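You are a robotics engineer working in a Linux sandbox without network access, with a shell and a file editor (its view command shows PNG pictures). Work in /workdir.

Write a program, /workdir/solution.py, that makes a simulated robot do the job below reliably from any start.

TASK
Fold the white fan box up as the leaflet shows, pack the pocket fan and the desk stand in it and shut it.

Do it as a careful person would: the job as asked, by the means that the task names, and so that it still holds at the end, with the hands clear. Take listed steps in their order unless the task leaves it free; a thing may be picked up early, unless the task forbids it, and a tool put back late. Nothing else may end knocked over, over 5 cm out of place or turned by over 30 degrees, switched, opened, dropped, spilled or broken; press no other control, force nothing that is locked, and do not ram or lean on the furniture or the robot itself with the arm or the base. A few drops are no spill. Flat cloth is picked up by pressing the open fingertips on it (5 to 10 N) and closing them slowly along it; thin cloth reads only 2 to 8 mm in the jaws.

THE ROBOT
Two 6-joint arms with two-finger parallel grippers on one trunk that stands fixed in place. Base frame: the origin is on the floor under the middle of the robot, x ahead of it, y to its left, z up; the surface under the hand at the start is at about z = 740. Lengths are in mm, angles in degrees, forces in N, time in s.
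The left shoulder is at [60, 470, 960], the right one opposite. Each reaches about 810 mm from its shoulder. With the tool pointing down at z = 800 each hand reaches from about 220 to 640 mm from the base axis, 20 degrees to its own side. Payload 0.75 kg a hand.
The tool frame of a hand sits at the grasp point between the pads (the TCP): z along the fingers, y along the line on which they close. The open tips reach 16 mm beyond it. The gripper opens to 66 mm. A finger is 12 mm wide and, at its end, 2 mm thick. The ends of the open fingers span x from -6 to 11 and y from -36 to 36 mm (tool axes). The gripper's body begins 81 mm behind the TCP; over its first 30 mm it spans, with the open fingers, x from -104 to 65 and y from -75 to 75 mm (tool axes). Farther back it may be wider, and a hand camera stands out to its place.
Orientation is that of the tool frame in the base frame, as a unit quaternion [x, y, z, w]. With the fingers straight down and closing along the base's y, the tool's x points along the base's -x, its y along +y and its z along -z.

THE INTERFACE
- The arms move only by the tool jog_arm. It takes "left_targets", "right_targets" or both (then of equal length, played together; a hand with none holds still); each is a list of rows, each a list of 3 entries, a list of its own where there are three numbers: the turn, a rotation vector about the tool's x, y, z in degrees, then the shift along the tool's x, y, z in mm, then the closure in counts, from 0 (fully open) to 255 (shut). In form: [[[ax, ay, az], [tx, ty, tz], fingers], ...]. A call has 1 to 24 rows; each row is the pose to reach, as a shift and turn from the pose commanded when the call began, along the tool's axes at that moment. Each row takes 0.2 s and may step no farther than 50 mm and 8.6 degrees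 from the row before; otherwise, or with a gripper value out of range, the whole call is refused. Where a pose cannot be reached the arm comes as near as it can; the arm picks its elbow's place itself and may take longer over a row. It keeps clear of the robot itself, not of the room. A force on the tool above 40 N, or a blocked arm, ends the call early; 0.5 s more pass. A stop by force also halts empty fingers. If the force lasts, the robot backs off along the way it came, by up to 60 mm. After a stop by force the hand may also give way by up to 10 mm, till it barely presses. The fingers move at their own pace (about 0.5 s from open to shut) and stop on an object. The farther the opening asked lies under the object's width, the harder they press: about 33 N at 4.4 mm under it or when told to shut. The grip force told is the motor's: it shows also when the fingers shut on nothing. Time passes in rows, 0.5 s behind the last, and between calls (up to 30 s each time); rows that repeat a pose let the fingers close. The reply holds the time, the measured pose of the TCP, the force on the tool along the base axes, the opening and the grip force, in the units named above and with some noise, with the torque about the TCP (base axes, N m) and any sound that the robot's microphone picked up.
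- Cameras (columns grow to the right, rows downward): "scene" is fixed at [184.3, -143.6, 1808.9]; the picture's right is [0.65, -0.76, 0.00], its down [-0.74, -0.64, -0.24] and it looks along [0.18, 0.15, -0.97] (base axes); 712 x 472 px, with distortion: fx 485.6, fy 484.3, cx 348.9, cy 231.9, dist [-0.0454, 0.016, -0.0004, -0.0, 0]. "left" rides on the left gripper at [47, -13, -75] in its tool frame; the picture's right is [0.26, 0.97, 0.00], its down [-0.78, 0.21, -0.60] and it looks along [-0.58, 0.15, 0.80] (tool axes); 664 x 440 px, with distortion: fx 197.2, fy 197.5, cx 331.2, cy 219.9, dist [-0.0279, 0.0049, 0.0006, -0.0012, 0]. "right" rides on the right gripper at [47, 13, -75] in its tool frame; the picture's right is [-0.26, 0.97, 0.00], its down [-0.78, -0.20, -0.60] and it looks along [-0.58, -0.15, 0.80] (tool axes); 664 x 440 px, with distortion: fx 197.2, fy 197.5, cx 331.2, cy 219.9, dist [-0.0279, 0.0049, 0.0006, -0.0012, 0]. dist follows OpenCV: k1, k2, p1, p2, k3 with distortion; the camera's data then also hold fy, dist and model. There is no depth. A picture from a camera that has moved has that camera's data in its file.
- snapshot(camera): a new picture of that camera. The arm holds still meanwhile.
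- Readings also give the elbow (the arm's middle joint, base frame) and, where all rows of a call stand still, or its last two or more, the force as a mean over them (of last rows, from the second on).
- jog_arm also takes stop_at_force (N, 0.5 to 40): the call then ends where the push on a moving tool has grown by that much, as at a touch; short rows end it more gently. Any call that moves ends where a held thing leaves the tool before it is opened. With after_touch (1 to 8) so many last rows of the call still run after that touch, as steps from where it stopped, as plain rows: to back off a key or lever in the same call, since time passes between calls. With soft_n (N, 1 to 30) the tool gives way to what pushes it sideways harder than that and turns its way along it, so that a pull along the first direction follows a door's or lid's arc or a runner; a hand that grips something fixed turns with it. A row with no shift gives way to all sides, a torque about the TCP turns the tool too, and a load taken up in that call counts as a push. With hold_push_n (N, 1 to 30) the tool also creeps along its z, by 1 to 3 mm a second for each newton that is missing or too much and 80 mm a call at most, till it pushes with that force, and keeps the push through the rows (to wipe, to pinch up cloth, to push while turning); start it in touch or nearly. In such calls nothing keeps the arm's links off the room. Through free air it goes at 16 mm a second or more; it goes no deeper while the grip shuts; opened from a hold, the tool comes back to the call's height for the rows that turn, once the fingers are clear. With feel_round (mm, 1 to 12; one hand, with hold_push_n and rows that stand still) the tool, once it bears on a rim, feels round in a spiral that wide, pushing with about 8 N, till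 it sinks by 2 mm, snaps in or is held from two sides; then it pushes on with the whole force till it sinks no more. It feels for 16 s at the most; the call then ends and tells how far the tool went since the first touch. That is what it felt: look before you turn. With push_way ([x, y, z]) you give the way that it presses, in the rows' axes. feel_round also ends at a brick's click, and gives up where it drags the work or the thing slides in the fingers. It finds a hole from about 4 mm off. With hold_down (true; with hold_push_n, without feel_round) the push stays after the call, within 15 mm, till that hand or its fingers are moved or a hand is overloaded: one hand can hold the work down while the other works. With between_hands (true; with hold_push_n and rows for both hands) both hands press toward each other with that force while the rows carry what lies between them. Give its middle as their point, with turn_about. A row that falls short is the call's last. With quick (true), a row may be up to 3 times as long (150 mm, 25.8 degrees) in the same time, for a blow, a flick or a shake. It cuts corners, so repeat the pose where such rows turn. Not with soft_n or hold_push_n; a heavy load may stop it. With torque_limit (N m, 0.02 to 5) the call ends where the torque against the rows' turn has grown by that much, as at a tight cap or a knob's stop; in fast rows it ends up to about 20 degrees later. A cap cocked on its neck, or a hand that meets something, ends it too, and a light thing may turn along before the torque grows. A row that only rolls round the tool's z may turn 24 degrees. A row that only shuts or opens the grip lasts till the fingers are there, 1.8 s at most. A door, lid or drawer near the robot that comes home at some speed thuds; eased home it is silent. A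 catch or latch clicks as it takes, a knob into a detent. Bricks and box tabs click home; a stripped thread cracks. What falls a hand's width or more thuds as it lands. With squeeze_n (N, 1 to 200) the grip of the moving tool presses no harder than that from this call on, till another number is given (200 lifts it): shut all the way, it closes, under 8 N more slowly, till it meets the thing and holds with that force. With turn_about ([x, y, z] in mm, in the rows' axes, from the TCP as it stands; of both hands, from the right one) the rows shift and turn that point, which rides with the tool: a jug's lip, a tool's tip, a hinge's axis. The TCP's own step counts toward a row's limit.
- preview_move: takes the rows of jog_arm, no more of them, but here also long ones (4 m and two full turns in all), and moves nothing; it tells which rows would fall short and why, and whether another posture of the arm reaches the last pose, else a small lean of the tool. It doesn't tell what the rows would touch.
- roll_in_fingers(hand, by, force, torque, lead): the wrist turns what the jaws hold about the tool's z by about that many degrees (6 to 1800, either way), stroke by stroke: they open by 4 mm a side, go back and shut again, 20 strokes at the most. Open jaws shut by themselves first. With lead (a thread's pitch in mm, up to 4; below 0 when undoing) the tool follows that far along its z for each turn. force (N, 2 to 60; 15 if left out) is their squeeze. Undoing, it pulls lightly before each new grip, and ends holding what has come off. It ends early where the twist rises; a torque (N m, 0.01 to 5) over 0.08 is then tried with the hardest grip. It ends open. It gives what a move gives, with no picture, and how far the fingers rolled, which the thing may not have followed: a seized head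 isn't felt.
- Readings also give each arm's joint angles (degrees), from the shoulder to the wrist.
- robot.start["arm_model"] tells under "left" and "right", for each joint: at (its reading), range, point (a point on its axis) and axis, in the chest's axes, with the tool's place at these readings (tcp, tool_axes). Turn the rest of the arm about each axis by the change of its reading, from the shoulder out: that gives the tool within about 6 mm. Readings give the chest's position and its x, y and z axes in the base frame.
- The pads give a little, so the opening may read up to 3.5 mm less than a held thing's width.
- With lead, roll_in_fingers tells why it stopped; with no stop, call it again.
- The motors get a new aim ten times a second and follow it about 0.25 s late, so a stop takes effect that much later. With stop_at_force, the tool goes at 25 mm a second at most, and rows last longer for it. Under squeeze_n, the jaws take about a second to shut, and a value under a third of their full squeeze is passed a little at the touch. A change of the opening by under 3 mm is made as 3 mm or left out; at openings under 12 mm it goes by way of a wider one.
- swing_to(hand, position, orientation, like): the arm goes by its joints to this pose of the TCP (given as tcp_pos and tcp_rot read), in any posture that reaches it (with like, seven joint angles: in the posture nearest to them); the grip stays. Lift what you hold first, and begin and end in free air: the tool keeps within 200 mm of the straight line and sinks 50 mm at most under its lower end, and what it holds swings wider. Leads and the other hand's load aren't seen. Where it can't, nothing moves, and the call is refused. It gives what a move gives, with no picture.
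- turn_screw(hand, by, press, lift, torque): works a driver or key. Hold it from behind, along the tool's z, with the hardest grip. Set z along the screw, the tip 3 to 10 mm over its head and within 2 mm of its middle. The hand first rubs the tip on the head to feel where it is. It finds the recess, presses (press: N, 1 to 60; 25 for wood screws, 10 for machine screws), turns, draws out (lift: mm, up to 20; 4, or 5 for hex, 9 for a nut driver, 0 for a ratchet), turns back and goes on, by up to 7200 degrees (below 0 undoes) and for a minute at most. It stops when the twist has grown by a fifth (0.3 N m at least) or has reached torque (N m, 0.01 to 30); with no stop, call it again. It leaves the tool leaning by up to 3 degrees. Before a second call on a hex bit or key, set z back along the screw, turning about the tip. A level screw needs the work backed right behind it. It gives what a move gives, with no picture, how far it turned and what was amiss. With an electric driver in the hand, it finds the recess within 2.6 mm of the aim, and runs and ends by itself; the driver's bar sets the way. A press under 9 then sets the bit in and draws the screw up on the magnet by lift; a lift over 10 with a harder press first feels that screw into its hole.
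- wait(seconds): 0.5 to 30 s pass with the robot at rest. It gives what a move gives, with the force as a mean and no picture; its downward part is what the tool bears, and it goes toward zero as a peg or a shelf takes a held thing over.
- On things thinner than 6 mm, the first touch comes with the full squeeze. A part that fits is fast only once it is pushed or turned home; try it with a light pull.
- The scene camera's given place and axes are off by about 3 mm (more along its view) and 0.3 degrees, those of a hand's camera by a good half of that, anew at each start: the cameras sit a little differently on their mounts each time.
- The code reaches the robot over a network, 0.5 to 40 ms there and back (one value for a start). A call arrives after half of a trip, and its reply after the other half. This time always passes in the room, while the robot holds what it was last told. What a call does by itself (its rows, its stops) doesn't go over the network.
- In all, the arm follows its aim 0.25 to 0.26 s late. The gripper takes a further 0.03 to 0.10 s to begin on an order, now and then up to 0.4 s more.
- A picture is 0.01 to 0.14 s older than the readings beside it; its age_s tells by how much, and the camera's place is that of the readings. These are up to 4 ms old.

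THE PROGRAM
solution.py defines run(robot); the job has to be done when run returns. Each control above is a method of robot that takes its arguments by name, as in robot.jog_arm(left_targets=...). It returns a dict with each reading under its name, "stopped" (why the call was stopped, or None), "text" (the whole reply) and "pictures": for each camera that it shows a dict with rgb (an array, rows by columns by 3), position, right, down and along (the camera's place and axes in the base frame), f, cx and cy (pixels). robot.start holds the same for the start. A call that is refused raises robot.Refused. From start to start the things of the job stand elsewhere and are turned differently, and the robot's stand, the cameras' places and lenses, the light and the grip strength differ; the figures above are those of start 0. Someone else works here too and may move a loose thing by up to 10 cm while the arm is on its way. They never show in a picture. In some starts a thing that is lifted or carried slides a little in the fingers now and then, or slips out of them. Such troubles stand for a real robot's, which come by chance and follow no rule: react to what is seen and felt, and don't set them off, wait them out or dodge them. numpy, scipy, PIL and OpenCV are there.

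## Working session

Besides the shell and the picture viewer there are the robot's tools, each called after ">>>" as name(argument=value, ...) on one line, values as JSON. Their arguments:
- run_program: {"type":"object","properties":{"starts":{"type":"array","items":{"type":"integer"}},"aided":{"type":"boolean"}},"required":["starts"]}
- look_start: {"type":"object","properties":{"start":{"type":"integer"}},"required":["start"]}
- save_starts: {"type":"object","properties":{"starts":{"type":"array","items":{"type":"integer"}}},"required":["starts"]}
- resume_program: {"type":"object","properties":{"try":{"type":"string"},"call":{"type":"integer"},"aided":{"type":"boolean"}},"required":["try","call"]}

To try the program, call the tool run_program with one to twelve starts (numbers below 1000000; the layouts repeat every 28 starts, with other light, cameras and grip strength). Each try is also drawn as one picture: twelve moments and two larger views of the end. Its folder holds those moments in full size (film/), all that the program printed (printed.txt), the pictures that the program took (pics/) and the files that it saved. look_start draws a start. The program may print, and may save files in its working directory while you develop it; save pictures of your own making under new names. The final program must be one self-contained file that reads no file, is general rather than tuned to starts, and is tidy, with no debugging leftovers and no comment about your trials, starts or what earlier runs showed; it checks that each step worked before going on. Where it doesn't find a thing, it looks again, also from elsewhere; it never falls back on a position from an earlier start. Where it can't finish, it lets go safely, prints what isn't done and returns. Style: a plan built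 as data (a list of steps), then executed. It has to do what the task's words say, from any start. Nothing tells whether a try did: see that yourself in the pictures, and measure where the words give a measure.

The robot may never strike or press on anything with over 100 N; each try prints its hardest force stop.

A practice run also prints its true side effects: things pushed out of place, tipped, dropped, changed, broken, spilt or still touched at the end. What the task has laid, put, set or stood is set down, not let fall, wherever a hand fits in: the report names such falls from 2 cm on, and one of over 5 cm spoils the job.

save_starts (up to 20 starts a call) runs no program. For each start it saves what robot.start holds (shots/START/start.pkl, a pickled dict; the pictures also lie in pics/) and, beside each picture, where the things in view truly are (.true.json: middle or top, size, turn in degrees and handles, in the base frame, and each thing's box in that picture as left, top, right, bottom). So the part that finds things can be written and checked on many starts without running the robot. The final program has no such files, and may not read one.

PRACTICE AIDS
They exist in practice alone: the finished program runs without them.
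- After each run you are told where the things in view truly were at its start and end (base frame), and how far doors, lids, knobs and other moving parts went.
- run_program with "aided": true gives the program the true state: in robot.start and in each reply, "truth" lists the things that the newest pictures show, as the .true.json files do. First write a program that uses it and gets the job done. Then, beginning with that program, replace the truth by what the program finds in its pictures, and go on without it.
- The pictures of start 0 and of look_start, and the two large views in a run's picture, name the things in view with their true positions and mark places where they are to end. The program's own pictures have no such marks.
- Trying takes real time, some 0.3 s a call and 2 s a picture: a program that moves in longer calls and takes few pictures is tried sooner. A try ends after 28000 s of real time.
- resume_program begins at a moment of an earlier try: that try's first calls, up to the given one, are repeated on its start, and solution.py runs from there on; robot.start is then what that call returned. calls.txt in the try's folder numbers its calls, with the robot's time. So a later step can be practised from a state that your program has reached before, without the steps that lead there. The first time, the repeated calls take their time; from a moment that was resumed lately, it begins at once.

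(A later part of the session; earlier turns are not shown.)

View /tmp/m.png

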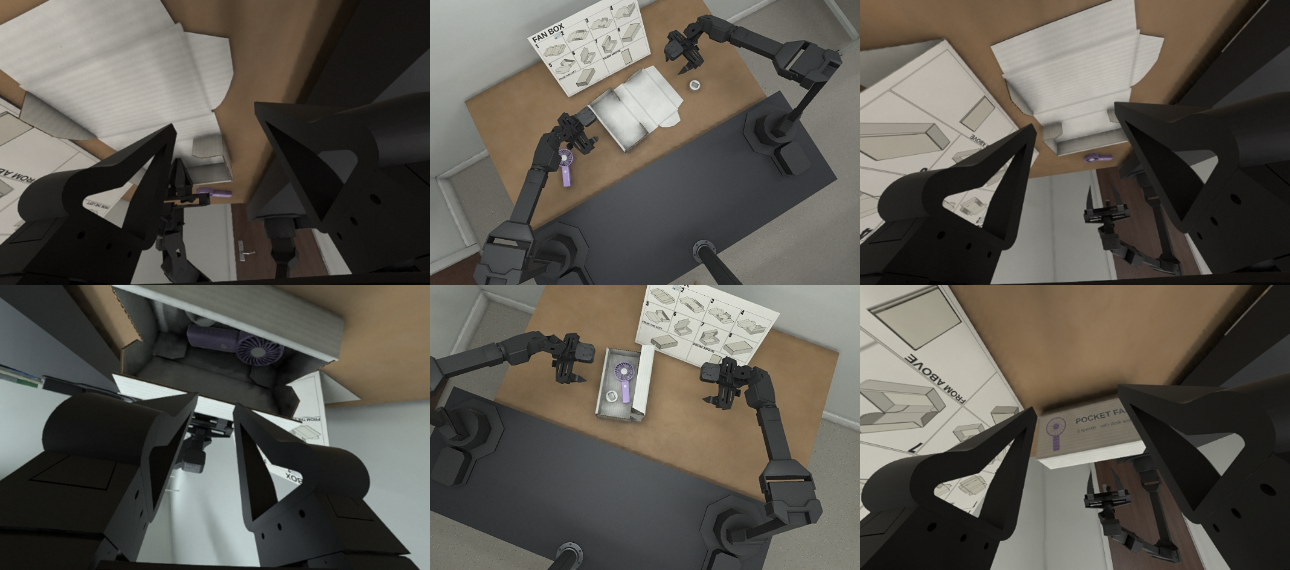

